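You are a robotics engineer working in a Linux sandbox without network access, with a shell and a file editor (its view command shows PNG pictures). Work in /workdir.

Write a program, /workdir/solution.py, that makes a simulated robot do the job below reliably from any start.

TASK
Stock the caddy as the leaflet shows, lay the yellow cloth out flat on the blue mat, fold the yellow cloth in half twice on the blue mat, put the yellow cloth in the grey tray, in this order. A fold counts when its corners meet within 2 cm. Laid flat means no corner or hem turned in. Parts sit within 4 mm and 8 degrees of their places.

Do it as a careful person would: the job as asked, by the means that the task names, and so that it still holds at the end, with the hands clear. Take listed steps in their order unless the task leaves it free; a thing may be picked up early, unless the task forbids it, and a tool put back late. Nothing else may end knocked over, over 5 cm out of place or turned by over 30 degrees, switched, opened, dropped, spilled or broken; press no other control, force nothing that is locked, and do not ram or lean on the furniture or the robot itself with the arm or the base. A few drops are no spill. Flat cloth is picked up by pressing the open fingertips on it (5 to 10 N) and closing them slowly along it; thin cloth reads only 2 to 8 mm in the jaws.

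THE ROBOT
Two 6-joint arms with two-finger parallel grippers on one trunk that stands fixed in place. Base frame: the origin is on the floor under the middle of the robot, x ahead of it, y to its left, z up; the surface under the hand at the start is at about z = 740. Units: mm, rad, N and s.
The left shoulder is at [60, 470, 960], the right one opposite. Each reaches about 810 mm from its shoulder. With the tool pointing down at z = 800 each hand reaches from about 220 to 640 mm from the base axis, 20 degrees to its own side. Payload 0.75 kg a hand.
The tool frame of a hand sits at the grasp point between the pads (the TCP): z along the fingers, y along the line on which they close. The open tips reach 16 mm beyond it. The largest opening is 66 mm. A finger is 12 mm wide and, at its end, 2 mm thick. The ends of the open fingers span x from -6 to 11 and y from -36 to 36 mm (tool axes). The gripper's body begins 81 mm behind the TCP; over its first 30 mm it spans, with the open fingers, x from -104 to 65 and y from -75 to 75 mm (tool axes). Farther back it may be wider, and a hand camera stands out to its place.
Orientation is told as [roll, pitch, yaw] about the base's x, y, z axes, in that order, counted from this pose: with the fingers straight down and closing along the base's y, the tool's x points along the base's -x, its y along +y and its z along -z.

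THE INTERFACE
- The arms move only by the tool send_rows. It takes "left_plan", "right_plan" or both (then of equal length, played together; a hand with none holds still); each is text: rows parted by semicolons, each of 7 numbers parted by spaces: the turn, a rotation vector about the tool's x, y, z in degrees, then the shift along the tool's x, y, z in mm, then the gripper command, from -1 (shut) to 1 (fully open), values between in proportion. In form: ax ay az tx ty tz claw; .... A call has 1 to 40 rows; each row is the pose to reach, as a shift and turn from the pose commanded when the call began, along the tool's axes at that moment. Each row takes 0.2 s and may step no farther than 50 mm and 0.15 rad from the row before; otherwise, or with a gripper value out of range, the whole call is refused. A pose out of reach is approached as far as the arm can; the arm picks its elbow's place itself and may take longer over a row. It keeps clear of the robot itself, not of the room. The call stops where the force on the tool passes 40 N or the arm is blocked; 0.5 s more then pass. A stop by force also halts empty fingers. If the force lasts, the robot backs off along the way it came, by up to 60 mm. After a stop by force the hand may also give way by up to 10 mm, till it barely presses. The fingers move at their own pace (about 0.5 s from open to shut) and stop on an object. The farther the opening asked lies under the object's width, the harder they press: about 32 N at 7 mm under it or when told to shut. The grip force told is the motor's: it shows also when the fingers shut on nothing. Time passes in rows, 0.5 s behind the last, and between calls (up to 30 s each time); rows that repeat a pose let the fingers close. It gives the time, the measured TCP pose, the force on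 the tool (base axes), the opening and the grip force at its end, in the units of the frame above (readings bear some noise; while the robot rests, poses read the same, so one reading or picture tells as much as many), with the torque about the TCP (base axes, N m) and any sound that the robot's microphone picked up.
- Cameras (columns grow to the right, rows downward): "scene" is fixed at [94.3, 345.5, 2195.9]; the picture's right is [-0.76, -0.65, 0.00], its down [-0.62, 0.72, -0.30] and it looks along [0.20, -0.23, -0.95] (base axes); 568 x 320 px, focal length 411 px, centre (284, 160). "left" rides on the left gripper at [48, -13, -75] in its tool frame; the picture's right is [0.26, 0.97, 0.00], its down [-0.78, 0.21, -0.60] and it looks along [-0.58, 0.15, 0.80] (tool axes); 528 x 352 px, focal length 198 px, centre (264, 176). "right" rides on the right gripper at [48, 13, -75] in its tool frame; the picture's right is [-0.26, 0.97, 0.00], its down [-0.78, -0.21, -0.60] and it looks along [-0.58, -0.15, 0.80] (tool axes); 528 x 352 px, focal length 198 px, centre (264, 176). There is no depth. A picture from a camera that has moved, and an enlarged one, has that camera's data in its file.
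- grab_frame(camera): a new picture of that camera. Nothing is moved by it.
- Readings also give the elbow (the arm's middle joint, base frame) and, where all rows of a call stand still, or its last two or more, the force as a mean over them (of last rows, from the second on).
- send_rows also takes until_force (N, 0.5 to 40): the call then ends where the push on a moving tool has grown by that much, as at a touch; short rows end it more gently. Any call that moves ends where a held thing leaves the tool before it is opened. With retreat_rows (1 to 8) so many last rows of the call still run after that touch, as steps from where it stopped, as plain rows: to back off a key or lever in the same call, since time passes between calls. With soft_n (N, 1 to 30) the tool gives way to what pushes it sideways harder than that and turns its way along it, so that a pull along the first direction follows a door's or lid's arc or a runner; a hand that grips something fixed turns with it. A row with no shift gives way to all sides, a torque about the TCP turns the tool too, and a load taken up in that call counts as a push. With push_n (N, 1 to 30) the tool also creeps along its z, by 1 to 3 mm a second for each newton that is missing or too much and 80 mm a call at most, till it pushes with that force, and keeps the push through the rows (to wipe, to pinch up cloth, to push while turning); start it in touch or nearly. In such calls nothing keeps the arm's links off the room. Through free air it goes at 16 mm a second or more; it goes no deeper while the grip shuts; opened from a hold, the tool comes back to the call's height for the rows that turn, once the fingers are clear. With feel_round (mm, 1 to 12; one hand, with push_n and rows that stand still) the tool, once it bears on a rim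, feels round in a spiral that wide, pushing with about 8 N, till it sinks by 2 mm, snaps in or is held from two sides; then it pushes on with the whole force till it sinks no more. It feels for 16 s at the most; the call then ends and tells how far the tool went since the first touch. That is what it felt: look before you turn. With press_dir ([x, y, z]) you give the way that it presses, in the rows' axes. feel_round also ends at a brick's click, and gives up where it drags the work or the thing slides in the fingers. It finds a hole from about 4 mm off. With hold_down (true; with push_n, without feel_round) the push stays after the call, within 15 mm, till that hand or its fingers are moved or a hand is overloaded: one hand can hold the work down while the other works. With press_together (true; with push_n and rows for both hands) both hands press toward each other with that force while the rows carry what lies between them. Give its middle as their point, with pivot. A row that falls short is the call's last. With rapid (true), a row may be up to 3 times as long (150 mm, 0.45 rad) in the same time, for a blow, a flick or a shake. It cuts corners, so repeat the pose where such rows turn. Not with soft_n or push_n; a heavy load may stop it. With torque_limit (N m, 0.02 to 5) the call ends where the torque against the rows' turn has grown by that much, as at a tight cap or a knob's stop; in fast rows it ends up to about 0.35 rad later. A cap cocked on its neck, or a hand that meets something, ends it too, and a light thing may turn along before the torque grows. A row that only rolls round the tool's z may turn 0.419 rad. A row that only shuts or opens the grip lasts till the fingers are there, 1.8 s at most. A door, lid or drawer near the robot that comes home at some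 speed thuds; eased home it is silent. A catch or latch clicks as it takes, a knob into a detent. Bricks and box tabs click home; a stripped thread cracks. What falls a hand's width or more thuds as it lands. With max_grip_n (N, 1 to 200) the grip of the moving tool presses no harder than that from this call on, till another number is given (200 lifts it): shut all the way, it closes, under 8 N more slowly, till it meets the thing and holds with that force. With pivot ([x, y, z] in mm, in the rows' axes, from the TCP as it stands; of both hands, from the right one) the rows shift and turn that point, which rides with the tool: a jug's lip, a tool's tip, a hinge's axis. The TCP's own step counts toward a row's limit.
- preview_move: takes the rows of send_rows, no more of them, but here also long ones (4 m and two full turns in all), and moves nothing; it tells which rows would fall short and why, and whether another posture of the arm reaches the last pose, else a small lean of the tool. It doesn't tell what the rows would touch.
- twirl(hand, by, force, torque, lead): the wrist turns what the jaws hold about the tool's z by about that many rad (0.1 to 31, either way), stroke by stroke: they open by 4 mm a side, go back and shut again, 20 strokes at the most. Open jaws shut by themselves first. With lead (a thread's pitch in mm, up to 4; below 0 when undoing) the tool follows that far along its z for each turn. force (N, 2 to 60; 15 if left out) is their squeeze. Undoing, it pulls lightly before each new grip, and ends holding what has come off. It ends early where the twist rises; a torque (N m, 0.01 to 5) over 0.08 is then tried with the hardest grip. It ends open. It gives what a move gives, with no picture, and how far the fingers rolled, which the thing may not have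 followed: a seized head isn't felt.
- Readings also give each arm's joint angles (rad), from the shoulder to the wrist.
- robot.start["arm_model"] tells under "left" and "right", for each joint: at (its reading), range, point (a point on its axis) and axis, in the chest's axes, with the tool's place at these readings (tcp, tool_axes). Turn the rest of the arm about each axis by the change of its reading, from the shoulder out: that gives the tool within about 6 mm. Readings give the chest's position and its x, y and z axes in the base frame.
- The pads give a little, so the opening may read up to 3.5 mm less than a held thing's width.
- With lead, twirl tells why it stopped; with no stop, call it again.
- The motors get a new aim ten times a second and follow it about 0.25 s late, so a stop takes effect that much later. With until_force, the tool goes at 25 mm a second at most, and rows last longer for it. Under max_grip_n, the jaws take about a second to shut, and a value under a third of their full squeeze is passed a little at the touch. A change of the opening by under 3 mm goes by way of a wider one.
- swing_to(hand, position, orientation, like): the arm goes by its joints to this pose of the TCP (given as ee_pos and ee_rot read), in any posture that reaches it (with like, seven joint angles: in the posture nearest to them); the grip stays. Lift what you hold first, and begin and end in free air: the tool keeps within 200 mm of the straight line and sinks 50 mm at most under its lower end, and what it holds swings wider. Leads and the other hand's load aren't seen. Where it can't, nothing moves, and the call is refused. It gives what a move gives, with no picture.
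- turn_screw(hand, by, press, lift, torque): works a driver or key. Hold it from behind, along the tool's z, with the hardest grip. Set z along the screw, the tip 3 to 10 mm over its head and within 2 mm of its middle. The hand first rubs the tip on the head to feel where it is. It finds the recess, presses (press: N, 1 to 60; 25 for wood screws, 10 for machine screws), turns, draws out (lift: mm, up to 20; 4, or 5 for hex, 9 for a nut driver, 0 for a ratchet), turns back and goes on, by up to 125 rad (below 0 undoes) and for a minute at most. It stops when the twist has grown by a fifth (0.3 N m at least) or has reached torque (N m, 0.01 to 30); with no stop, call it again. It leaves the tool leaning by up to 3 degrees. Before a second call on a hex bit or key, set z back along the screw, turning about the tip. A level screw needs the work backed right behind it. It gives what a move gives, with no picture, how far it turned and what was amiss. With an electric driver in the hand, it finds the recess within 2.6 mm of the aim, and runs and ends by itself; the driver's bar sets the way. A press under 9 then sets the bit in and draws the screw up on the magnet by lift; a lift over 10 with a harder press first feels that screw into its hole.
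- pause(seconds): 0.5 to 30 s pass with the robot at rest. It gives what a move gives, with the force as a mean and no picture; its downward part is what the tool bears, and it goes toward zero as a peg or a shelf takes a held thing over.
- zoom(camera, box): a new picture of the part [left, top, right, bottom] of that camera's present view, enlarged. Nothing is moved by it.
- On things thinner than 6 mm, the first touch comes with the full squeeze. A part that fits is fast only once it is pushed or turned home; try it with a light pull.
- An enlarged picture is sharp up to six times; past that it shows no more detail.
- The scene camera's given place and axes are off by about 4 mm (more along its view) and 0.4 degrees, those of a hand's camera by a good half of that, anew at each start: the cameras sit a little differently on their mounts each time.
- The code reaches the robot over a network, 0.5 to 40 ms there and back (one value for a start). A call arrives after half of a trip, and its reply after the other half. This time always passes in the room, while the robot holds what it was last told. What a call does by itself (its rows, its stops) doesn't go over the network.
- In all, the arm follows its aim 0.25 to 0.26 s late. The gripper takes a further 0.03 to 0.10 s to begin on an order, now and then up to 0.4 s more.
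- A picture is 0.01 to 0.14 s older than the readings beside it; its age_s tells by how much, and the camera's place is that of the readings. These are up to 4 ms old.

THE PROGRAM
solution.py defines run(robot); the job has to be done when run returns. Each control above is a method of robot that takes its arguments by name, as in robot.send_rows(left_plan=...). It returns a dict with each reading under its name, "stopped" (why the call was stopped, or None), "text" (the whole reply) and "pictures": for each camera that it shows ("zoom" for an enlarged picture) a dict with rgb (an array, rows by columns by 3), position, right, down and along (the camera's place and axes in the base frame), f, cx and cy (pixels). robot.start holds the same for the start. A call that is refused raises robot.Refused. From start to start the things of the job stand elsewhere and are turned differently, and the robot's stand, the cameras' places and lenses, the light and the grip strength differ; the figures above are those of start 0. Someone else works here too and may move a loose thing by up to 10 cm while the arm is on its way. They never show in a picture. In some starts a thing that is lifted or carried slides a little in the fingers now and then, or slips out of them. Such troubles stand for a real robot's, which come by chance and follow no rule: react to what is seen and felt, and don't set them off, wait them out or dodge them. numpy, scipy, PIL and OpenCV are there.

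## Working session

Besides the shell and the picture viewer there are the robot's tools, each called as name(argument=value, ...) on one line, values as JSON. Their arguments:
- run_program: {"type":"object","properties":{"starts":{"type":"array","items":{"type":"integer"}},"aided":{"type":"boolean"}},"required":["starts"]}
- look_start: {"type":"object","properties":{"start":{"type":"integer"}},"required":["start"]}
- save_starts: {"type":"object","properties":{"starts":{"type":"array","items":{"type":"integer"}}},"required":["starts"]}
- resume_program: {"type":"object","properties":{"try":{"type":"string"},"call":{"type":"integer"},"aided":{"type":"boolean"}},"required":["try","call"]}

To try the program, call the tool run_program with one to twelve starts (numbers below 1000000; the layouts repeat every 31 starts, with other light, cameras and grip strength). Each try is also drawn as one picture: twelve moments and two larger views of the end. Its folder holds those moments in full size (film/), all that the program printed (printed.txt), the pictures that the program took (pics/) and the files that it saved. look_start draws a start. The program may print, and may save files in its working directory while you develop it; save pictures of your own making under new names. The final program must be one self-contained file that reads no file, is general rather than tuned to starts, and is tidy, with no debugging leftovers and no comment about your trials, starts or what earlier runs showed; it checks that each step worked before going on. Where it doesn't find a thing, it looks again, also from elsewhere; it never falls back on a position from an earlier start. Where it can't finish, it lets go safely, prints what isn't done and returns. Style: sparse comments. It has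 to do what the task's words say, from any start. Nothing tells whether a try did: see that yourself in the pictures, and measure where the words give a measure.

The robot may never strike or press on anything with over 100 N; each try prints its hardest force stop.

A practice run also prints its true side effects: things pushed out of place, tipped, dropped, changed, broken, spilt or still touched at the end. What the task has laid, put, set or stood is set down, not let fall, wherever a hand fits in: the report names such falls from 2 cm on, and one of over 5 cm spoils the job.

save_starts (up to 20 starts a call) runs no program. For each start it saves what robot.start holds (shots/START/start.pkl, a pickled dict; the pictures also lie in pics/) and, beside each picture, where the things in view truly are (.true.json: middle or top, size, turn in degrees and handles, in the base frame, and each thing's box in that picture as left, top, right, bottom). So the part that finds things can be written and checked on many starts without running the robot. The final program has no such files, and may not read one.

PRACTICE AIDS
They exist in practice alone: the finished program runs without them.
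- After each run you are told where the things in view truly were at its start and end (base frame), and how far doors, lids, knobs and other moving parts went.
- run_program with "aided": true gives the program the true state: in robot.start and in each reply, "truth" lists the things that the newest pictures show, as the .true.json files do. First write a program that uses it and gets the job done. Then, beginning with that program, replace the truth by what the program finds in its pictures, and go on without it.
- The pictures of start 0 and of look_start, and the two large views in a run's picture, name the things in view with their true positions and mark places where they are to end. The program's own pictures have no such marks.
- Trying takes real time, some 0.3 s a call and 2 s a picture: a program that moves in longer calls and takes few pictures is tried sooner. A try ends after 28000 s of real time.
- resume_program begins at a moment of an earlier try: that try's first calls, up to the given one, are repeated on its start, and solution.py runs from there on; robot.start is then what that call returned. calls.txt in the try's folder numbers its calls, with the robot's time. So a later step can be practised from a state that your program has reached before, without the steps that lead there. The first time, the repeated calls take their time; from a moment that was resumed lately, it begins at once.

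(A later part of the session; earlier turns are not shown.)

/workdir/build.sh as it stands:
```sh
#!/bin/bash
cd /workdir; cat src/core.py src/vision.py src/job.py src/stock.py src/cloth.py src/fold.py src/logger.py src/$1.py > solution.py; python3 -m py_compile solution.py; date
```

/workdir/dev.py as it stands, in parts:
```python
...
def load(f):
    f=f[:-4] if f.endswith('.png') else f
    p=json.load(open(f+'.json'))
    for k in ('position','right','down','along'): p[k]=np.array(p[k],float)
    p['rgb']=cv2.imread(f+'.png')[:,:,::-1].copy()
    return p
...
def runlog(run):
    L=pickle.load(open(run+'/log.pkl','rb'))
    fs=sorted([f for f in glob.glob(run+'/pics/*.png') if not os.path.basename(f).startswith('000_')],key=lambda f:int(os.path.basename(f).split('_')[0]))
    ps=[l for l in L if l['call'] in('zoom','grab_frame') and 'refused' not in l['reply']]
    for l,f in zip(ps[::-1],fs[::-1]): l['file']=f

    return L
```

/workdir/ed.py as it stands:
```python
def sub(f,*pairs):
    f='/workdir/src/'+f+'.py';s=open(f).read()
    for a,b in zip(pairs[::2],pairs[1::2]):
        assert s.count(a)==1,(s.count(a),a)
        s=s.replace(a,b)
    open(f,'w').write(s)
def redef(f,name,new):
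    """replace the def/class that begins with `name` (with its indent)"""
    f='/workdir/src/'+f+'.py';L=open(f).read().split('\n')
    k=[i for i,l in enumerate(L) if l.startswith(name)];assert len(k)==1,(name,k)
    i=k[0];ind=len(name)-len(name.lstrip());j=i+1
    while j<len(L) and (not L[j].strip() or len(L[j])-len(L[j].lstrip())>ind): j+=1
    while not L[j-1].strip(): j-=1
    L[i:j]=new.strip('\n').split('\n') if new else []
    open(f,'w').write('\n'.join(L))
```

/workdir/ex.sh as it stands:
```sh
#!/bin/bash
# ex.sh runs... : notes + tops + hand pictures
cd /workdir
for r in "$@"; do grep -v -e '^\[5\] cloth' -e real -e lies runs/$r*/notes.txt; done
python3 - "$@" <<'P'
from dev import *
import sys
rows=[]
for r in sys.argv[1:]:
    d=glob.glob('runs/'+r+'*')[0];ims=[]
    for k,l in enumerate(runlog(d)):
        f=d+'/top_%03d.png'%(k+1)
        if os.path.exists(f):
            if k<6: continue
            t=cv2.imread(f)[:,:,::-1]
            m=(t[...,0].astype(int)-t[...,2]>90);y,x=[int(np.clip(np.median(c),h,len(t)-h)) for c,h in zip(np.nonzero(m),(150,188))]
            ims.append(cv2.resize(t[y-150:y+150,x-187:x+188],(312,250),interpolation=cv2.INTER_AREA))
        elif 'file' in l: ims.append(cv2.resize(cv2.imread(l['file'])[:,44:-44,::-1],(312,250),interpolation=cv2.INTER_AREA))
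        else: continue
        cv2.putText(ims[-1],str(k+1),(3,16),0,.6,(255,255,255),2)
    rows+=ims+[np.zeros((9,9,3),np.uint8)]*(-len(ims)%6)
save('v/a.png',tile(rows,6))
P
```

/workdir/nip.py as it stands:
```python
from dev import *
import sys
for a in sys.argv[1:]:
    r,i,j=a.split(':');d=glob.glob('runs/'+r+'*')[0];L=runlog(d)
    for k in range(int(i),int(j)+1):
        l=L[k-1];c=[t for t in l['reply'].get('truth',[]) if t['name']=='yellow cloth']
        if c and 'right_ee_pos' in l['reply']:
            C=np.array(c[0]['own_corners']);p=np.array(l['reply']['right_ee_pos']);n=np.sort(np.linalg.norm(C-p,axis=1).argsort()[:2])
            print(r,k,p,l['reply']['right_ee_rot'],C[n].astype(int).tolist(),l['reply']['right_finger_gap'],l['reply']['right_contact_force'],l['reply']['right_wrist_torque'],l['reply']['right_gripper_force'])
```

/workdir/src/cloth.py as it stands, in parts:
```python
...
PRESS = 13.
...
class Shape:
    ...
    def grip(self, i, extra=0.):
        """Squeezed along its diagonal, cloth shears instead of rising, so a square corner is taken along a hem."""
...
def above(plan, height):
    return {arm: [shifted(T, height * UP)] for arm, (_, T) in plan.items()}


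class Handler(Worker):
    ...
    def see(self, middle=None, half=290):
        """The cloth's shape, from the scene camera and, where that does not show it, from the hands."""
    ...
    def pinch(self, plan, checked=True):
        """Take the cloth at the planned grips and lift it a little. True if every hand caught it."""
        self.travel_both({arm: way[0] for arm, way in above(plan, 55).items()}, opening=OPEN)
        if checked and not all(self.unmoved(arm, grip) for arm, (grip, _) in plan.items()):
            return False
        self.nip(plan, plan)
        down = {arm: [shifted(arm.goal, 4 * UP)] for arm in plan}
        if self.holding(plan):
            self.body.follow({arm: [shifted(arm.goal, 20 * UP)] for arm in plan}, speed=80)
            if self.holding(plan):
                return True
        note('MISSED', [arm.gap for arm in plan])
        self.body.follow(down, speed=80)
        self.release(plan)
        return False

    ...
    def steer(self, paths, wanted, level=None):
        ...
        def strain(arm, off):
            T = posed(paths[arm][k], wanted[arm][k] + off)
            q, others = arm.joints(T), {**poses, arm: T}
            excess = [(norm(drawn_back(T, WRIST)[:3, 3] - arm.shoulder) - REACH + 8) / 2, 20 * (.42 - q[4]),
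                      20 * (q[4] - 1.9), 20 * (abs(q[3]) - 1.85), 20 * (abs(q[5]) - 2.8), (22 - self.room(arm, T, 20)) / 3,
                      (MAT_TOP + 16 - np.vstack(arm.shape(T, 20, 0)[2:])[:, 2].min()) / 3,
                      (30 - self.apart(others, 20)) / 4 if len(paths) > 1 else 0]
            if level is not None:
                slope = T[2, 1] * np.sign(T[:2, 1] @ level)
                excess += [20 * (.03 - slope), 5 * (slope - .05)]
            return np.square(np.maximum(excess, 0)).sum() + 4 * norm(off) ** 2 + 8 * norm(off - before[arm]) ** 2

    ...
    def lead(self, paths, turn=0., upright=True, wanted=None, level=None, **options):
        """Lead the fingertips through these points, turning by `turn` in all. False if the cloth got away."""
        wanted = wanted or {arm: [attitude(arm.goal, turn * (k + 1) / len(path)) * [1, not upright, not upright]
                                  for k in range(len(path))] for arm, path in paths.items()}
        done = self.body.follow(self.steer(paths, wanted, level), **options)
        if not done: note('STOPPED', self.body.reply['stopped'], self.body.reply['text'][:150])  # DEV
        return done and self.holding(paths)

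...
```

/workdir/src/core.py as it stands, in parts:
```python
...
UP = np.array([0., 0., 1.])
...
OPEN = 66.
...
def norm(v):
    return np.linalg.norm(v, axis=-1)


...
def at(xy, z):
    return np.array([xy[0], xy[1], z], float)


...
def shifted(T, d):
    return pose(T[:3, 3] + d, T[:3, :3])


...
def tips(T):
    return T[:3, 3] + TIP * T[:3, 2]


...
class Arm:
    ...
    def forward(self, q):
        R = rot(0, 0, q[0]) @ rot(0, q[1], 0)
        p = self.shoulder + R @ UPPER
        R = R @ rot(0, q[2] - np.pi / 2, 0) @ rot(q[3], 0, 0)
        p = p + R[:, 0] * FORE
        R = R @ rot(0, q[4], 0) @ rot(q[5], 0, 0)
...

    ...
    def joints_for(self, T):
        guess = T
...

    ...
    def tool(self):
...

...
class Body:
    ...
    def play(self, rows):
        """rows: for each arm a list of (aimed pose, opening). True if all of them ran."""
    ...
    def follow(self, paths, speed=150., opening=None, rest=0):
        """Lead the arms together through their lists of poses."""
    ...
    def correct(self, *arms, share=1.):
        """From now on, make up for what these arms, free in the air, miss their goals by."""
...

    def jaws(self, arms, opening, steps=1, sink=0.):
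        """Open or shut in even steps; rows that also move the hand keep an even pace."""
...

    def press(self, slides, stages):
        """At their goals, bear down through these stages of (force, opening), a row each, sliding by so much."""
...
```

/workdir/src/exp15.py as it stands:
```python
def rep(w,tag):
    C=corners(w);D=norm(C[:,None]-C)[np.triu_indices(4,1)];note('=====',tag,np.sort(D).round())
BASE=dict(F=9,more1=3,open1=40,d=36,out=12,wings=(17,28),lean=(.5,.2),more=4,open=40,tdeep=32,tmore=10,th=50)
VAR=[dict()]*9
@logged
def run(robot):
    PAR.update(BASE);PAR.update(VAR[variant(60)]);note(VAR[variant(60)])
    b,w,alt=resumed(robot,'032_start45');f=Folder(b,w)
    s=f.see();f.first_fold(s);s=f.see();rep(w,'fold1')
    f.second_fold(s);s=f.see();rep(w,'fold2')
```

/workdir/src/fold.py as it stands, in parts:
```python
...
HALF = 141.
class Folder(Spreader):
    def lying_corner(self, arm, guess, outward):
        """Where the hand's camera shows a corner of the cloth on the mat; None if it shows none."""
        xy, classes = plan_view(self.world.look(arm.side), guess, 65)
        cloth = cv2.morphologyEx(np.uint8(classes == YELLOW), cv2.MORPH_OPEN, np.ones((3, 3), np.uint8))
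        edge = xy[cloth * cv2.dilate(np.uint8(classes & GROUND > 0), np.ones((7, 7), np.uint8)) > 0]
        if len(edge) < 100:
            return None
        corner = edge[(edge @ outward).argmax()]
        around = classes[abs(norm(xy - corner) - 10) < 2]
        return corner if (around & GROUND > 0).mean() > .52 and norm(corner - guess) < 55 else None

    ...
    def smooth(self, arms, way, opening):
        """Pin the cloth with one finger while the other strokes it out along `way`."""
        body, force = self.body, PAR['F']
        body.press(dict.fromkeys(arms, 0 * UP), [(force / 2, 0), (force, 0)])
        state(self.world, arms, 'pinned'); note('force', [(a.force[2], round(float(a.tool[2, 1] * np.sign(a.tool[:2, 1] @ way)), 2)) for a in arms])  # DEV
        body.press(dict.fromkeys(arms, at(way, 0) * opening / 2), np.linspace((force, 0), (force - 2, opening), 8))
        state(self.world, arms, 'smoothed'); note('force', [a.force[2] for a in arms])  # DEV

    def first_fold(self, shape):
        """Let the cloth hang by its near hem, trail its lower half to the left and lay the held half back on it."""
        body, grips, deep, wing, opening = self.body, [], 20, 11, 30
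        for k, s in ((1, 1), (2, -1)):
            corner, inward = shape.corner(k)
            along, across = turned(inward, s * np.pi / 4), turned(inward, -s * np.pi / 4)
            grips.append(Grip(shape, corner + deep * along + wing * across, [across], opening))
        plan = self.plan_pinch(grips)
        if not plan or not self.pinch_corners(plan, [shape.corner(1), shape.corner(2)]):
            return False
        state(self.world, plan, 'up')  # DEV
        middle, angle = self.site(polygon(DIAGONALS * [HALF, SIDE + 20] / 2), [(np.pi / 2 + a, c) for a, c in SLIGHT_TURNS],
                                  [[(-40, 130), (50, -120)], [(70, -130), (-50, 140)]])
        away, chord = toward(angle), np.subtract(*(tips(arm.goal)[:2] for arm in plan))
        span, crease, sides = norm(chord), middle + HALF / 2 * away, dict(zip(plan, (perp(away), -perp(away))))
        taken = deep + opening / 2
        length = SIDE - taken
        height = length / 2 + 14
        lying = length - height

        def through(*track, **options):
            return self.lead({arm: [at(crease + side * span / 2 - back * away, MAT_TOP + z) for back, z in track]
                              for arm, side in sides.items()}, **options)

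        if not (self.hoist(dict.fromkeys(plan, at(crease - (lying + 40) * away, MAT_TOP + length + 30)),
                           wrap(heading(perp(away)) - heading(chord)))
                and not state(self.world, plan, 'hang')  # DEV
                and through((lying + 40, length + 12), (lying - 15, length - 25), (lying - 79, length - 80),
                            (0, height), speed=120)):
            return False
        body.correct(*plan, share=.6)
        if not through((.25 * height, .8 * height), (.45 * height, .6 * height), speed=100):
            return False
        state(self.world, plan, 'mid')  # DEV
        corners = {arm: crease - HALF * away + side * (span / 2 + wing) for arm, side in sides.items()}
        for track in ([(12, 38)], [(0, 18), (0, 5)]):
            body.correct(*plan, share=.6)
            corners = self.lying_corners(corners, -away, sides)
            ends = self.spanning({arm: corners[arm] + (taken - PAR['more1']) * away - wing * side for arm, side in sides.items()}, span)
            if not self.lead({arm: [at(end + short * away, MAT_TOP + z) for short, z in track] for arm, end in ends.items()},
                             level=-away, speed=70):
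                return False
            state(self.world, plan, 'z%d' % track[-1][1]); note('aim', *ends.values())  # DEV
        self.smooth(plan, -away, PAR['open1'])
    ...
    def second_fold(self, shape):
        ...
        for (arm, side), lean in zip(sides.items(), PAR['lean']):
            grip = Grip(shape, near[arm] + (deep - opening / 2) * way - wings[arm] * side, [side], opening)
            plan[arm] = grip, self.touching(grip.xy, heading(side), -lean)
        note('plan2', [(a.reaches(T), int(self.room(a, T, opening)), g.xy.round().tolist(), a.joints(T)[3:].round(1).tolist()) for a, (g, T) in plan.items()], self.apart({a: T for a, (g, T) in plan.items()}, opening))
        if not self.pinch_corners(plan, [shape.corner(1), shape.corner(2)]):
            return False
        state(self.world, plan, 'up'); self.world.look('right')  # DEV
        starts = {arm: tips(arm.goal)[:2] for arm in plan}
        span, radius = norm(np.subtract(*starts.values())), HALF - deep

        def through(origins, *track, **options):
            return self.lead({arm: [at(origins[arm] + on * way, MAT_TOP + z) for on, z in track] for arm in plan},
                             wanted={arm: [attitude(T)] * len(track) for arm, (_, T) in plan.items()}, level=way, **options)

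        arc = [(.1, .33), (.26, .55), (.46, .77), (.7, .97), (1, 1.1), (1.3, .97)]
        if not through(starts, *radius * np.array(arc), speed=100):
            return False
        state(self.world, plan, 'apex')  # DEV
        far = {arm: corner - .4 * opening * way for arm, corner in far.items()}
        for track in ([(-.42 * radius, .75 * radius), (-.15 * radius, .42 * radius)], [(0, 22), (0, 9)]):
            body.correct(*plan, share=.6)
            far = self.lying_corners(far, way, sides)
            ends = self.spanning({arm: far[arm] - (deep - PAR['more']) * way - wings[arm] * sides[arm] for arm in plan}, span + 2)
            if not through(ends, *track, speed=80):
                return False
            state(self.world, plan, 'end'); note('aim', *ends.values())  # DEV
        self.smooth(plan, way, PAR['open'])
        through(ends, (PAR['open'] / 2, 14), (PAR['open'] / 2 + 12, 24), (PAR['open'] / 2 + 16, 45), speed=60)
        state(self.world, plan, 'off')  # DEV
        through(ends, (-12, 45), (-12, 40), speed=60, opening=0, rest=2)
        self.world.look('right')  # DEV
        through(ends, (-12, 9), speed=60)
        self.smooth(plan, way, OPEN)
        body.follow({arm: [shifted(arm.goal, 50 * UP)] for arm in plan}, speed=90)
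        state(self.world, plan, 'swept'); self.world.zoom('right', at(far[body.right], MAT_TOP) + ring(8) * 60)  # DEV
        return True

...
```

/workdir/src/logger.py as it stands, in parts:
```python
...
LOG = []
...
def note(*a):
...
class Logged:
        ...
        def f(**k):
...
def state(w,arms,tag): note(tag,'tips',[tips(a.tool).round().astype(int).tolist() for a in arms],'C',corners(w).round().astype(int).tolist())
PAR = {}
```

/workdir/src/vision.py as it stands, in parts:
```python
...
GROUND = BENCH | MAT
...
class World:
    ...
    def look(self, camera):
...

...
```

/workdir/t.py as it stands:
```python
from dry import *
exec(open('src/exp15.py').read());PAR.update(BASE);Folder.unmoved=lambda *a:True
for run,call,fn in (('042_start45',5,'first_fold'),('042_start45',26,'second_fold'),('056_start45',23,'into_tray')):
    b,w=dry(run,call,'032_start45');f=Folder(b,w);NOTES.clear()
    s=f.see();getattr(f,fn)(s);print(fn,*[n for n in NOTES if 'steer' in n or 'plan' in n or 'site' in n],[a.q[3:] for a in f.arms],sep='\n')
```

```bash
cd /workdir && python3 - <<'P'
from dev import *
L=runlog('runs/060_start45')
for k in (12,13):
    r=L[k]['reply'];print(r['stopped'],r['time_s'],[r[h+x] for h in('left','right') for x in('_finger_gap','_gripper_force')],[x.split()[-1] for x in L[k]['args']['right_plan'].split(';')]);print(r['text'][:400])
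import collections
for d in sorted(glob.glob('runs/0[3-5]*')):
    if not os.path.exists(d+'/log.pkl'): continue
    L=pickle.load(open(d+'/log.pkl','rb'))
    for k,l in enumerate(L):
        r=l['reply']
        if r.get('stopped'):
            n=[x['reply'] for x in L[k+1:k+2]][0]
            print(d[5:],k+1,r['stopped'][:70],[(h[0],len(l['args'][h+'_plan'].split(';')),l['args'][h+'_plan'].split(';')[0].split()[-1],r[h+'_finger_gap'],n.get(h+'_finger_gap')) for h in('left','right') if h+'_plan' in l['args']])
P
```

```text
stopped in row 8 (left hand): the held thing left the tool; the commanded pose is now the measured one 426.4 [4.7, 0.9, 3.1, 0.0] ['-0.091', '-0.205', '-0.318', '-0.432', '-0.545', '-0.659', '-0.773', '-0.886', '-1.000', '-1.000']
time_s: 426.4
left_ee_pos: [265.5, 89.5, 759.8]
left_ee_rot: [0.042, 0.223, -1.588]
left_contact_force: [0.2, 0.1, 3.5]
left_wrist_torque: [-0.01, -0.01, 0.07]
left_finger_gap: 4.7
left_gripper_force: 0.9
left_joint angles: [1.138, 0.707, 0.0, 1.574, -0.155, 1.051, -0.365]
left_elbow: [161.0, 252.0, 1150.0]
right_ee_pos: [280.4, -165.6, 761.2]
right_ee_rot: [-0.009, -0.119, 1.669]
right_contact_fo
None 427.3 [1.6, 26.0, 0.0, 20.1] ['-1.000', '-1.000']
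time_s: 427.3
left_ee_pos: [265.6, 89.3, 759.9]
left_ee_rot: [0.044, 0.222, -1.587]
left_contact_force: [2.0, -4.5, 11.4]
left_wrist_torque: [0.13, 0.11, 0.1]
left_finger_gap: 1.6
left_gripper_force: 26.0
left_joint angles: [1.138, 0.705, 0.0, 1.574, -0.155, 1.049, -0.363]
left_elbow: [160.0, 251.9, 1150.0]
right_ee_pos: [280.4, -165.5, 761.2]
right_ee_rot: [-0.009, -0.119, 1.673]
right_contact_fo
030_start19 32 stopped in row 7 (right hand): the held thing left the tool; the comma [('l', 9, '0.061', 4.8, 1.9), ('r', 9, '0.061', 6.7, 1.9)]
031_start1 306 stopped in row 5 (right hand): the held thing left the tool; the comma [('l', 9, '0.280', 18.0, 1.5), ('r', 9, '0.280', 20.0, 2.2)]
031_start1 327 stopped in row 2 (left hand): the held thing left the tool; the comman [('l', 9, '0.192', 36.5, 1.5), ('r', 9, '0.192', 31.0, 0.0)]
031_start1 339 stopped in row 2 (left hand): the force on the tool passed its limit a [('l', 9, '0.487', 42.5, 1.5), ('r', 9, '0.487', 39.0, 2.0)]
031_start1 389 stopped in row 7 (right hand): the held thing left the tool; the comma [('l', 9, '0.014', 4.2, 0.0), ('r', 9, '0.014', 4.5, 2.0)]
031_start10 256 stopped in row 4 (right hand): the held thing left the tool; the comma [('l', 9, '0.273', 23.5, 1.6), ('r', 9, '0.273', 23.2, 2.9)]
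031_start10 276 stopped in row 4 (left hand): the held thing left the tool; the comman [('l', 9, '0.538', 32.3, 1.6), ('r', 9, '0.538', 28.7, 2.3)]
031_start10 340 stopped in row 6 (left hand): the held thing left the tool; the comman [('l', 9, '0.273', 11.9, 3.3), ('r', 9, '0.273', 12.0, 1.9)]
031_start10 372 stopped in row 5 (right hand): the held thing left the tool; the comma [('r', 9, '0.167', 14.1, 1.8)]
031_start12 319 stopped in row 5 (left hand): the force on the tool passed its limit a [('l', 9, '0.008', 16.0, 1.6), ('r', 9, '0.008', 11.8, 1.9)]
031_start12 375 stopped in row 4 (left hand): the force on the tool passed its limit a [('l', 9, '0.171', 23.7, 1.6), ('r', 9, '0.171', 23.0, 2.6)]
031_start12 391 stopped in row 2 (left hand): the held thing left the tool; the comman [('l', 9, '0.008', 31.4, 1.6), ('r', 9, '0.008', 28.5, 1.6)]
031_start12 413 stopped in row 3 (right hand): the held thing left the tool; the comma [('l', 9, '0.538', 35.2, 2.9), ('r', 9, '0.538', 36.5, 0.0)]
031_start13 255 stopped in row 5 (left hand): the held thing left the tool; the comman [('l', 9, '0.750', 28.2, 4.8), ('r', 9, '0.750', 24.8, 3.1)]
031_start13 286 stopped in row 6 (right hand): the held thing left the tool; the comma [('l', 9, '0.273', 15.0, 2.4), ('r', 9, '0.273', 9.5, 0.0)]
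031_start14 217 stopped in row 7 (right hand): the held thing left the tool; the comma [('l', 9, '0.008', 5.1, 1.6), ('r', 9, '0.008', 4.7, 1.6)]
031_start14 238 stopped in row 7 (left hand): the held thing left the tool; the comman [('l', 9, '0.022', 5.5, 1.6), ('r', 9, '0.022', 5.1, 0.0)]
031_start14 264 stopped in row 6 (left hand): the force on the tool passed its limit a [('l', 9, '0.538', 14.4, 2.0), ('r', 9, '0.538', 14.4, 0.0)]
031_start14 276 stopped in row 4 (left hand): the force on the tool passed its limit a [('l', 9, '0.644', 39.4, 2.3), ('r', 9, '0.644', 28.5, 0.0)]
031_start14 308 stopped in row 7 (left hand): the held thing left the tool; the comman [('l', 9, '0.008', 4.3, 2.0), ('r', 9, '0.008', 5.5, 0.0)]
031_start14 322 stopped in row 3 (left hand): the force on the tool passed its limit a [('l', 9, '0.273', 29.6, 2.0), ('r', 9, '0.273', 26.1, 0.0)]
031_start14 336 stopped in row 6 (right hand): the held thing left the tool; the comma [('l', 9, '0.538', 12.1, 1.6), ('r', 9, '0.538', 17.2, 1.6)]
031_start17 229 stopped in row 1 (right hand): the force on the tool passed its limit  [('l', 4, '-0.596', 13.0, 40.0), ('r', 4, '-0.596', 12.0, 40.0)]
031_start17 238 stopped in row 2 (left hand): the held thing left the tool; the comman [('l', 9, '0.008', 31.6, 1.6), ('r', 9, '0.008', 25.6, 0.0)]
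031_start17 249 stopped in row 3 (right hand): the held thing left the tool; the comma [('l', 9, '0.444', 31.8, 2.0), ('r', 9, '0.444', 34.8, 1.6)]
031_start17 254 stopped in row 28 (right hand): the force on the tool passed its limit [('l', 28, '-1.000', 1.8, 39.8), ('r', 28, '-1.000', 1.4, 39.2)]
031_start17 266 stopped in row 6 (left hand): the held thing left the tool; the comman [('l', 9, '0.010', 12.6, 1.6), ('r', 9, '0.010', 10.0, 0.0)]
031_start5 95 stopped in row 3 (left hand): the force on the tool passed its limit a [('l', 3, '-0.273', 36.5, 36.5)]
031_start5 220 stopped in row 2 (left hand): the held thing left the tool; the comman [('l', 9, '0.008', 30.5, 1.4), ('r', 9, '0.008', 26.7, 2.2)]
031_start5 238 stopped in row 3 (left hand): the force on the tool passed its limit a [('l', 9, '0.008', 21.6, 1.9), ('r', 9, '0.008', 24.3, 1.6)]
031_start5 255 stopped in row 2 (left hand): the force on the tool passed its limit a [('l', 9, '0.538', 45.1, 1.9), ('r', 9, '0.538', 41.6, 0.0)]
031_start5 266 stopped in row 7 (right hand): the held thing left the tool; the comma [('l', 9, '0.750', 6.5, 2.2), ('r', 9, '0.750', 11.9, 0.8)]
031_start5 295 stopped in row 5 (left hand): the held thing left the tool; the comman [('l', 9, '0.273', 31.3, 2.4), ('r', 9, '0.273', 17.0, 2.2)]
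031_start5 311 stopped in row 5 (right hand): the held thing left the tool; the comma [('l', 9, '0.538', 19.2, 0.0), ('r', 9, '0.538', 21.6, 1.9)]
031_start5 356 stopped in row 5 (left hand): the held thing left the tool; the comman [('l', 9, '0.273', 32.9, 1.9), ('r', 9, '0.273', 18.4, 4.1)]
032_start41 241 stopped in row 7 (right hand): the held thing left the tool; the comma [('l', 10, '0.625', 13.7, 1.7), ('r', 10, '0.625', 12.3, 1.8)]
032_start41 260 stopped in row 2 (right hand): the held thing left the tool; the comma [('l', 2, '-1.000', 2.0, 2.0), ('r', 2, '-1.000', 0.0, 0.0)]
032_start43 258 stopped in row 5 (right hand): the held thing left the tool; the comma [('l', 10, '0.328', 22.0, 2.3), ('r', 10, '0.328', 21.1, 1.5)]
032_start43 364 stopped in row 8 (right hand): the held thing left the tool; the comma [('l', 10, '-0.030', 4.6, 1.7), ('r', 10, '-0.030', 4.0, 0.0)]
032_start43 420 stopped in row 8 (left hand): the held thing left the tool; the comman [('l', 10, '0.273', 6.3, 2.1), ('r', 10, '0.273', 4.8, 1.7)]
032_start44 262 stopped in row 2 (left hand): the force on the tool passed its limit a [('l', 2, '-1.000', 25.8, 1.8), ('r', 2, '-1.000', 2.2, 2.2)]
032_start44 277 stopped in row 7 (left hand): the held thing left the tool; the comman [('l', 10, '0.427', 11.6, 1.7), ('r', 10, '0.427', 14.8, 2.0)]
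032_start44 314 stopped in row 2 (left hand): the force on the tool passed its limit a [('l', 2, '-1.000', 61.5, 0.0), ('r', 2, '-1.000', 2.5, 2.5)]
032_start45 217 stopped in row 4 (left hand): the held thing left the tool; the comman [('l', 10, '-0.030', 19.5, 7.8), ('r', 10, '-0.030', 20.3, 7.4)]
032_start45 218 stopped in row 3 (right hand): the held thing left the tool; the comma [('l', 6, '-0.515', 7.8, 1.6), ('r', 6, '-0.515', 7.4, 2.0)]
032_start45 239 stopped in row 6 (left hand): the held thing left the tool; the comman [('l', 10, '0.181', 13.3, 2.0), ('r', 10, '0.181', 12.9, 2.0)]
032_start46 237 stopped in row 7 (right hand): the held thing left the tool; the comma [('l', 10, '0.210', 10.2, 2.2), ('r', 10, '0.210', 11.0, 1.8)]
033_start45 13 stopped in row 2 (right hand): the held thing left the tool; the comma [('l', 2, '-1.000', 1.6, 1.6), ('r', 2, '-1.000', 0.0, 0.0)]
034_start45 12 stopped in row 8 (right hand): the held thing left the tool; the comma [('l', 10, '-0.152', 3.9, 2.0), ('r', 10, '-0.152', 2.7, 0.0)]
034_start45 26 stopped in row 7 (right hand): the held thing left the tool; the comma [('l', 10, '-0.152', 6.2, 2.0), ('r', 10, '-0.152', 7.4, 0.8)]
034_start45 28 stopped in row 2 (right hand): the held thing left the tool; the comma [('l', 2, '-1.000', 2.0, 2.0), ('r', 2, '-1.000', 0.0, 0.0)]
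034_start45 40 stopped in row 3 (left hand): the held thing left the tool; the comman [('l', 10, '-0.152', 24.2, 1.6), ('r', 10, '-0.152', 20.7, 0.0)]
035_start45 12 stopped in row 7 (left hand): the held thing left the tool; the comman [('l', 10, '0.030', 9.4, 2.0), ('r', 10, '0.030', 11.7, 0.8)]
036_start45 21 stopped in row 2 (right hand): the held thing left the tool; the comma [('l', 2, '-1.000', 1.6, 1.6), ('r', 2, '-1.000', 0.0, 0.0)]
036_start45 32 stopped in row 2 (right hand): the held thing left the tool; the comma [('l', 2, '-1.000', 2.0, 2.0), ('r', 2, '-1.000', 0.0, 0.0)]
043_start45 11 stopped in row 2 (left hand): the held thing left the tool; the comman [('l', 2, '-1.000', 0.0, 0.0), ('r', 2, '-1.000', 2.0, 2.0)]
048_start45 10 stopped in row 8 (right hand): the held thing left the tool; the comma [('l', 10, '0.273', 5.9, 2.0), ('r', 10, '0.273', 5.9, 2.0)]
052_start45 10 stopped in row 6 (right hand): the held thing left the tool; the comma [('l', 10, '0.273', 17.9, 4.3), ('r', 10, '0.273', 17.6, 3.5)]
055_start45 33 stopped in row 3 (right hand): the held thing left the tool; the comma [('r', 3, '-0.818', 4.3, None)]
```

```bash
cd /workdir && python3 - <<'P'
from ed import *
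redef('cloth','    def nip','''
    def nip(self, plan):
        """Press the open fingertips on the cloth and close them slowly."""
        body, opening = self.body, max(grip.opening for grip, _ in plan.values())
        body.follow(above(plan, 28), speed=80, opening=opening)
        body.correct(*plan)
        body.follow(above(plan, 2), speed=60)
        body.press(dict.fromkeys(plan, 0 * UP), [(PRESS / 2, opening), (PRESS, opening)])
        for arm in plan: note('press', arm.side, tips(arm.tool) - tips(plan[arm][1]), arm.force[2], opening)  # DEV
        for arm in plan:
            arm.goal = shifted(arm.goal, (arm.tool[2, 3] - arm.goal[2, 3]) * UP)
        if not body.jaws(plan, 0, min(9, int(opening / 4.2))):
            note('STOPPED', body.reply['stopped'])
            body.jaws(plan, 0, 3, sink=1.)
        note('nipped', [arm.gap for arm in plan], [(tips(arm.tool) - tips(plan[arm][1])).round().tolist() for arm in plan], body.reply['time_s'] - LOG[-2]['reply']['time_s'])
''')
sub('cloth','self.nip(plan, plan)','self.nip(plan)')
sub('exp15','''f.first_fold(s);s=f.see();rep(w,'fold1')
''','''ok=f.first_fold(s);s=f.see();rep(w,'fold1')
    if not ok: return
''')
P
./build.sh exp15
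```

```text
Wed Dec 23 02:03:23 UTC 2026
```

resume_program(try="032_start45", call=276, aided=true)

```text
start 45: the program ran to its end; ended at 502 s after 61 calls; force stops 0; side effects: none; picture: runs/061_start45/film.png
truly, at the start (base frame, mm): cleaning caddy middle [335.0, 417.0, 757.0], turned 80.0 degrees; alcohol dispenser middle [383.0, 232.0, 789.0], turned -150.0 degrees; flux remover can middle [557.0, 330.0, 802.0], turned -53.0 degrees; lacquer bottle middle [452.0, 410.0, 786.0], turned -99.0 degrees; swab tube middle [566.0, 34.0, 794.0], turned 178.0 degrees; flux bottle middle [463.0, 266.0, 790.0], turned -80.0 degrees; solder tube middle [603.0, 207.0, 780.0], turned -58.0 degrees; yellow cloth middle [613.0, -384.0, 758.0], its own corners [[575.0, -414.0, 741.0], [633.0, -459.0, 743.0], [700.0, -308.0, 741.0], [555.0, -353.0, 746.0]], 27% lying open; blue mat top [425.0, -40.0, 742.0], turned -90.0 degrees; clean tray top [358.0, -375.0, 744.0], turned -90.0 degrees; grey tray middle [358.0, -375.0, 750.0], turned -90.0 degrees
truly, at the end (base frame, mm): cleaning caddy middle [335.0, 417.0, 757.0], turned 80.0 degrees; alcohol dispenser middle [299.0, 361.0, 794.0], turned -137.0 degrees; flux remover can middle [310.0, 429.0, 807.0], turned -107.0 degrees; lacquer bottle middle [318.0, 486.0, 791.0], turned 169.0 degrees; swab tube middle [360.0, 351.0, 797.0], turned 64.0 degrees; flux bottle middle [371.0, 417.0, 795.0], turned -62.0 degrees; solder tube middle [382.0, 476.0, 785.0], turned -45.0 degrees; yellow cloth middle [469.0, -44.0, 746.0], its own corners [[559.0, -93.0, 754.0], [521.0, -92.0, 743.0], [537.0, -107.0, 743.0], [533.0, -71.0, 764.0]], 27% lying open; blue mat top [425.0, -40.0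, 742.0], turned -90.0 degrees; clean tray top [358.0, -375.0, 744.0], turned -90.0 degrees; grey tray middle [358.0, -375.0, 750.0], turned -90.0 degrees
```

```bash
cd /workdir && ./ex.sh 061 | grep -v steer | cut -c1-200
```

```text
[0] {}
[3] site 2.64 [385.02  -9.67] 0.00
[5] plan 2.52 [('left', [259.0, 91.0], 0, 11, 30), ('right', [280.0, -163.0], 0, 5, 30)]
[7] refine left [237.97 100.09] [236. 107.]
[8] refine right [ 260.76 -175.63] [ 261. -176.]
[12] press left [ 0.46 -0.48  2.88] 23.00 30
[12] press right [-2.05 -2.    0.8 ] 17.90 30
[14] nipped [2.0, 1.6] [[2.0, -1.0, 3.0], [-2.0, -3.0, 1.0]] 6.70
[15] up tips [[262, 91, 776], [282, -161, 769]] C [[260, 103, 771], [255, -162, 767], [524, -157, 753], [496, 123, 743]]
[15] site 72.93 [397.02 -33.67] 1.57
[16] hang tips [[270, -109, 1030], [526, -111, 1018]] C [[258, -113, 1022], [511, -121, 999], [524, -107, 761], [244, -120, 786]]
[18] mid tips [[269, -24, 829], [530, -24, 828]] C [[257, -26, 821], [512, -29, 809], [533, -107, 743], [252, -92, 745]]
[20] seen [array([254., -91.]), array([ 533., -104.])] guess [[ 256. -104.] [ 538. -104.]]
[21] z38 tips [[265, -47, 782], [520, -60, 779]] C [[253, -51, 775], [505, -74, 761], [533, -107, 743], [252, -92, 745]]
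[21] aim [265. -59.] [522. -72.]
[23] seen [array([253., -91.]), array([ 533., -104.])] guess [[ 254.  -91.] [ 533. -104.]]
[24] z5 tips [[265, -60, 749], [522, -74, 748]] C [[253, -65, 742], [508, -82, 743], [534, -110, 743], [252, -92, 745]]
[24] aim [264. -59.] [522. -72.]
[25] pinned tips [[265, -61, 747], [520, -75, 744]] C [[253, -65, 742], [507, -83, 743], [532, -111, 743], [253, -93, 744]]
[25] force [(np.float64(11.8), 0.05), (np.float64(8.3), 0.06)]
[26] smoothed tips [[268, -77, 748], [519, -89, 745]] C [[250, -83, 743], [508, -85, 744], [526, -108, 743], [252, -90, 743]]
[26] force [np.float64(12.1), np.float64(7.8)]
[30] cloth [[ 249  -85  743] [ 510  -88  745] [ 527 -109  743] [ 252  -90  743]] 0.48 758.00 area 195.44 [  5 261  27 275]
[30] ===== fold1 [  6.  27. 258. 261. 276. 279.]
[30] plan2 [(np.True_, 12, [264.0, 19.0], [-0.9, 0.4, -1.8]), (np.True_, 12, [267.0, -62.0], [0.2, 0.6, 2.5])] 22.50
[32] refine left [252.87  37.  ] None
[33] unmoved 3.82
[34] refine right [254.   -89.62] None
[35] unmoved 2.865
[39] press left [ 0.32 -0.6   2.07] 17.90 48
[39] press right [-0.44 -2.16  0.32] 12.70 48
[40] nipped [2.7, 2.3] [[3.0, -2.0, 2.0], [-2.0, -4.0, 0.0]] 5.30
[41] up tips [[262, 18, 766], [267, -62, 765]] C [[261, -92, 771], [490, -93, 745], [507, -113, 743], [263, -82, 763]]
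[43] apex tips [[400, 13, 846], [405, -66, 844]] C [[402, -98, 849], [490, -93, 745], [507, -114, 743], [402, -86, 842]]
[45] seen [None, array([ 507., -109.])] guess [[ 521.   33.] [ 506. -110.]]
[46] end tips [[470, 12, 787], [461, -69, 788]] C [[458, -101, 793], [490, -93, 745], [507, -114, 743], [458, -89, 786]]
[46] aim [488.38  12.04] [477.08 -73.95]
[48] seen [None, None] guess [[ 522.   33.] [ 507. -109.]]
[49] end tips [[487, 9, 752], [475, -71, 752]] C [[471, -103, 757], [493, -95, 745], [507, -113, 743], [472, -91, 750]]
[49] aim [488.38  12.04] [477.08 -73.95]
[50] pinned tips [[486, 9, 748], [473, -71, 746]] C [[469, -103, 752], [491, -95, 743], [505, -114, 743], [470, -92, 745]]
[50] force [(np.float64(11.1), 0.04), (np.float64(6.7), 0.03)]
[51] smoothed tips [[503, 6, 749], [487, -71, 745]] C [[489, -103, 750], [523, -88, 743], [541, -102, 743], [477, -85, 746]]
[51] force [np.float64(12.1), np.float64(6.4)]
[52] off tips [[526, 12, 782], [514, -78, 786]] C [[560, -84, 753], [523, -90, 744], [540, -104, 743], [486, -68, 746]]
[56] pinned tips [[477, 12, 748], [463, -79, 744]] C [[560, -87, 753], [522, -91, 744], [539, -106, 743], [485, -69, 746]]
[56] force [(np.float64(12.0), 0.03), (np.float64(8.2), 0.03)]
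[57] smoothed tips [[502, 5, 749], [488, -75, 745]] C [[550, -91, 760], [516, -90, 743], [532, -105, 743], [524, -61, 750]]
[57] force [np.float64(12.5), np.float64(9.2)]
[58] swept tips [[512, 13, 796], [498, -78, 802]] C [[555, -93, 754], [517, -92, 743], [533, -107, 743], [529, -71, 764]]
[61] cloth [[ 555  -92  754] [ 517  -91  743] [ 533 -106  743] [ 529  -70  764]] 0.27 764.00 area 143.46 [35 39 21 41]
[61] ===== fold2 [22. 28. 32. 35. 40. 42.]
```

View /workdir/v/a.png

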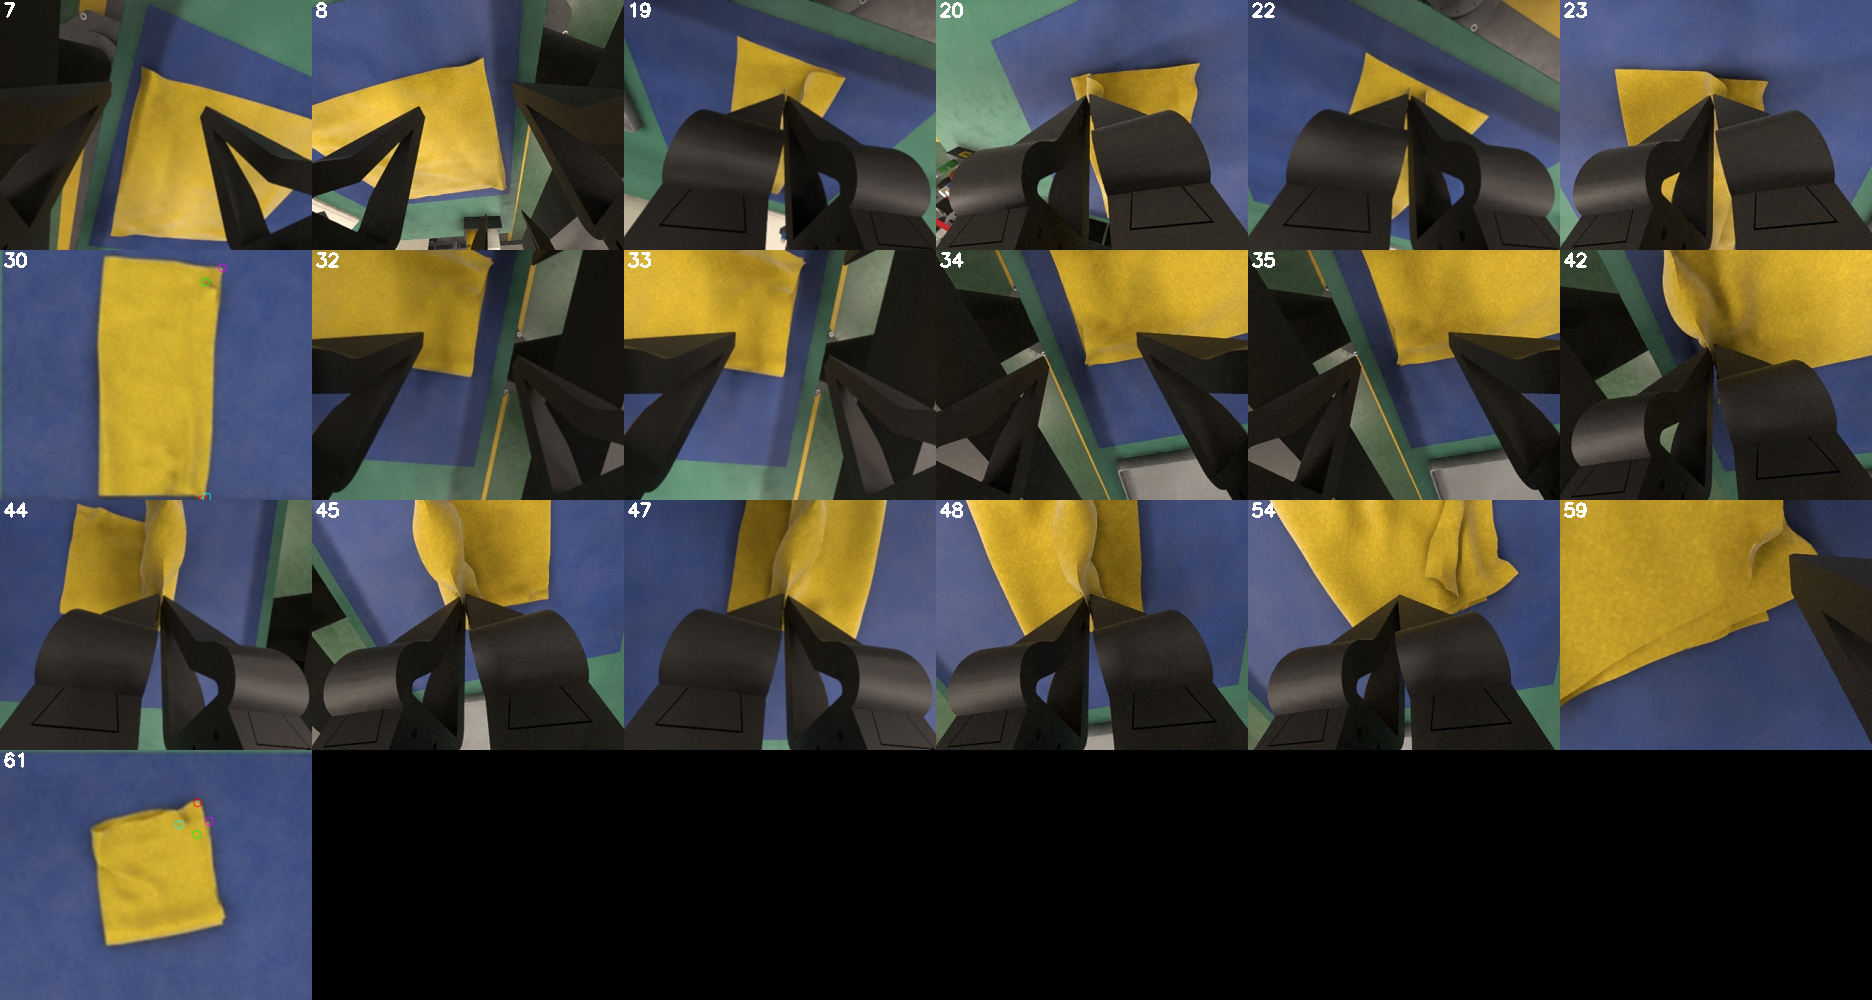

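```bash
cd /workdir && python3 - <<'P'
from dev import *
L=runlog('runs/061_start45')
for k in (11,12,13,38,39):
    r=L[k]['reply'];print(r['stopped'],r['time_s'],[r[h+x] for h in('left','right') for x in('_finger_gap','_gripper_force','_contact_force')],L[k]['args']['right_plan'][:110])
P
python3 nip.py 061:11:16
```

```text
None 422.8 [30.0, 0.5, [-0.6, -1.0, 23.0], 30.0, 0.5, [0.9, 1.6, 17.9]] -0.712 0.740 0.025 4.080 3.497 4.069 -0.091; -1.425 1.479 0.051 8.190 7.033 8.036 -0.091; -1.425 1.479 0.051 8
stopped in row 2 (right hand): the held thing left the tool; the commanded pose is now the measured one 424.1 [17.9, 0.6, [-1.1, 0.8, 4.8], 23.8, 0.0, [-1.1, 1.1, 4.9]] 0.000 0.000 0.000 0.000 0.000 0.000 -0.221; 0.000 0.000 0.000 0.000 0.000 0.000 -0.351; 0.000 0.000 0.000 0.00
None 430.8 [2.0, 26.2, [-0.7, -0.1, 12.1], 1.6, 13.1, [0.2, 1.1, 8.9]] -1.179 1.220 0.534 7.011 5.999 6.923 -0.481; -1.179 1.220 0.534 7.011 5.999 6.923 -0.610; -1.179 1.220 0.534 7
None 468.8 [48.0, 0.3, [-1.8, 4.2, 17.9], 48.8, 0.4, [1.2, 3.6, 12.7]] 0.688 -1.254 0.048 -7.104 -3.189 5.559 0.455; 1.377 -2.507 0.097 -14.271 -6.429 10.930 0.455; 1.377 -2.507 0.0
None 474.1 [2.7, 25.7, [0.3, 0.6, 17.8], 2.3, 26.2, [0.8, 1.9, 16.1]] 0.000 0.000 0.000 0.000 0.000 0.000 0.293; 0.000 0.000 0.000 0.000 0.000 0.000 0.131; 0.000 0.000 0.000 0.000 
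061 11 [ 282.  -166.1  762.4] [-0.011, -0.118, 1.672] [[264, -179, 743], [530, -151, 766]] 30.0 [0.3, 0.8, 2.2] [-0.09, 0.08, 0.06] 0.0
061 12 [ 280.9 -167.3  760.8] [-0.009, -0.115, 1.676] [[263, -181, 742], [530, -151, 766]] 30.0 [0.9, 1.6, 17.9] [-0.19, -0.07, 0.07] 0.5
061 13 [ 281.4 -167.5  761.1] [-0.009, -0.117, 1.677] [[266, -182, 742], [533, -157, 760]] 23.8 [-1.1, 1.1, 4.9] [-0.08, 0.06, 0.0] 0.0
061 14 [ 281.  -168.1  760.9] [-0.004, -0.114, 1.672] [[270, -177, 742], [527, -158, 754]] 1.6 [0.2, 1.1, 8.9] [0.04, -0.11, 0.0] 13.1
061 15 [ 285.1 -162.7  785.7] [-0.023, -0.129, 1.675] [[259, -162, 767], [528, -157, 753]] 1.6 [-0.4, -0.7, -3.0] [0.16, -0.08, -0.04] 12.9
061 16 [ 526.  -114.6 1034.9] [-0.286, 0.239, 3.114] [[262, -113, 1022], [515, -121, 999]] 1.6 [2.9, 1.7, 2.8] [-0.01, 0.13, 0.01] 13.1
```

```bash
cd /workdir && python3 - <<'P'
from ed import *
sub('cloth',"if not body.jaws(plan, 0, min(9, int(opening / 4.2))):","if not body.jaws(plan, 0, min(9, int(opening / 4.2)), sink=.6):",
"excess += [20 * (.03 - slope), 5 * (slope - .05)]","excess += [20 * (PAR['slope'] - slope), 5 * (slope - PAR['slope'] - .05)]")
sub('fold',"body, grips, deep, wing, opening = self.body, [], 20, 11, 30","body, grips, wing, opening = self.body, [], PAR['wing1'], PAR['d1'] + PAR['out1']\n        deep = PAR['d1'] - opening / 2",
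"taken = deep + opening / 2","taken = PAR['taken1']",
"(around & GROUND > 0).mean() > .52 and","(around & GROUND > 0).mean() > .4 and (around == 0).mean() < .2 and",
"np.linspace((force, 0), (force - 2, opening), 8))","np.linspace((force, 0), (force - 2, opening), 6))",
"span, radius = norm(np.subtract(*starts.values())), HALF - deep","span, radius = norm(np.subtract(*starts.values())), HALF - PAR['taken']",
"[(0, 22), (0, 9)]","[(0, 24), (0, PAR['z'])]",
"(deep - PAR['more']) * way","(PAR['taken'] - PAR['more']) * way",
"""        self.smooth(plan, way, PAR['open'])
        through(ends, (PAR['open'] / 2, 14), (PAR['open'] / 2 + 12, 24), (PAR['open'] / 2 + 16, 45), speed=60)
        state(self.world, plan, 'off')  # DEV
        through(ends, (-12, 45), (-12, 40), speed=60, opening=0, rest=2)
        self.world.look('right')  # DEV
        through(ends, (-12, 9), speed=60)
        self.smooth(plan, way, OPEN)
        body.follow({arm: [shifted(arm.goal, 50 * UP)] for arm in plan}, speed=90)
""","""        body.correct(*plan, share=.6)
        for stage in PAR['off']:
            self.ease_off(plan, way, stage)
            state(self.world, plan, 'off'); self.world.look('right')  # DEV
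        body.follow({arm: [shifted(arm.goal, 40 * UP)] for arm in plan}, speed=90)
""",
"    def first_fold","""    def ease_off(self, arms, way, stages):
        \"\"\"Go on by these steps of (rear finger's advance, rise, opening), a row each.\"\"\"
        rows = {arm: [] for arm in arms}
        for arm in arms:
            before = arm.opening
            for advance, rise, opening in stages:
                last, arm.goal = arm.joints_for(arm.goal), shifted(arm.goal, at((advance + (opening - before) / 2) * way, rise))
                q, before = arm.joints_for(arm.goal), opening
                arm.way = np.clip(arm.way + (q - last) / .003, -1, 1)
                rows[arm].append((arm.forward(q + arm.lead(q, arm.way)), opening))
        return self.body.play(rows)

    def first_fold""")
sub('exp15',"BASE=dict(F=9,more1=3,open1=40,d=36,out=12,wings=(17,28),lean=(.5,.2),more=4,open=40,","BASE=dict(F=7,slope=.1,wing1=14,d1=29,out1=8,taken1=22,more1=2,open1=30,d=30,out=10,taken=22,wings=(17,26),lean=(.5,.2),more=2,z=13,off=[[(0,0,8),(0,0,16),(1,0,24),(2,0,32)],[(6,0,32)]*3+[(6,4,32)]*2],",
"VAR=[dict()]*9","VAR=[dict()]*29")
P
./build.sh exp15;  python3 t.py 2>&1 | tail -3
```

```text
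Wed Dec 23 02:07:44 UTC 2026
    note('nipped', [arm.gap for arm in plan], [(tips(arm.tool) - tips(plan[arm][1])).round().tolist() for arm in plan], body.reply['time_s'] - LOG[-2]['reply']['time_s'])
                                                                                                                                               ~~~^^^^
IndexError: list index out of range
```

resume_program(try="032_start45", call=276, aided=true)

```text
start 45: the program ran to its end; ended at 500 s after 55 calls; force stops 0; side effects: none; picture: runs/062_start45/film.png
truly, at the start (base frame, mm): cleaning caddy middle [335.0, 417.0, 757.0], turned 80.0 degrees; alcohol dispenser middle [383.0, 232.0, 789.0], turned -150.0 degrees; flux remover can middle [557.0, 330.0, 802.0], turned -53.0 degrees; lacquer bottle middle [452.0, 410.0, 786.0], turned -99.0 degrees; swab tube middle [566.0, 34.0, 794.0], turned 178.0 degrees; flux bottle middle [463.0, 266.0, 790.0], turned -80.0 degrees; solder tube middle [603.0, 207.0, 780.0], turned -58.0 degrees; yellow cloth middle [613.0, -384.0, 758.0], its own corners [[575.0, -414.0, 741.0], [633.0, -459.0, 743.0], [700.0, -308.0, 741.0], [555.0, -353.0, 746.0]], 27% lying open; blue mat top [425.0, -40.0, 742.0], turned -90.0 degrees; clean tray top [358.0, -375.0, 744.0], turned -90.0 degrees; grey tray middle [358.0, -375.0, 750.0], turned -90.0 degrees
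truly, at the end (base frame, mm): cleaning caddy middle [335.0, 417.0, 757.0], turned 80.0 degrees; alcohol dispenser middle [299.0, 361.0, 794.0], turned -137.0 degrees; flux remover can middle [310.0, 429.0, 807.0], turned -107.0 degrees; lacquer bottle middle [318.0, 486.0, 791.0], turned 169.0 degrees; swab tube middle [360.0, 351.0, 797.0], turned 64.0 degrees; flux bottle middle [371.0, 417.0, 795.0], turned -62.0 degrees; solder tube middle [382.0, 476.0, 785.0], turned -45.0 degrees; yellow cloth middle [503.0, -23.0, 747.0], its own corners [[529.0, -90.0, 747.0], [561.0, -92.0, 743.0], [560.0, -97.0, 743.0], [444.0, 42.0, 753.0]], 22% lying open; blue mat top [425.0, -40.0, 742.0], turned -90.0 degrees; clean tray top [358.0, -375.0, 744.0], turned -90.0 degrees; grey tray middle [358.0, -375.0, 750.0], turned -90.0 degrees
```

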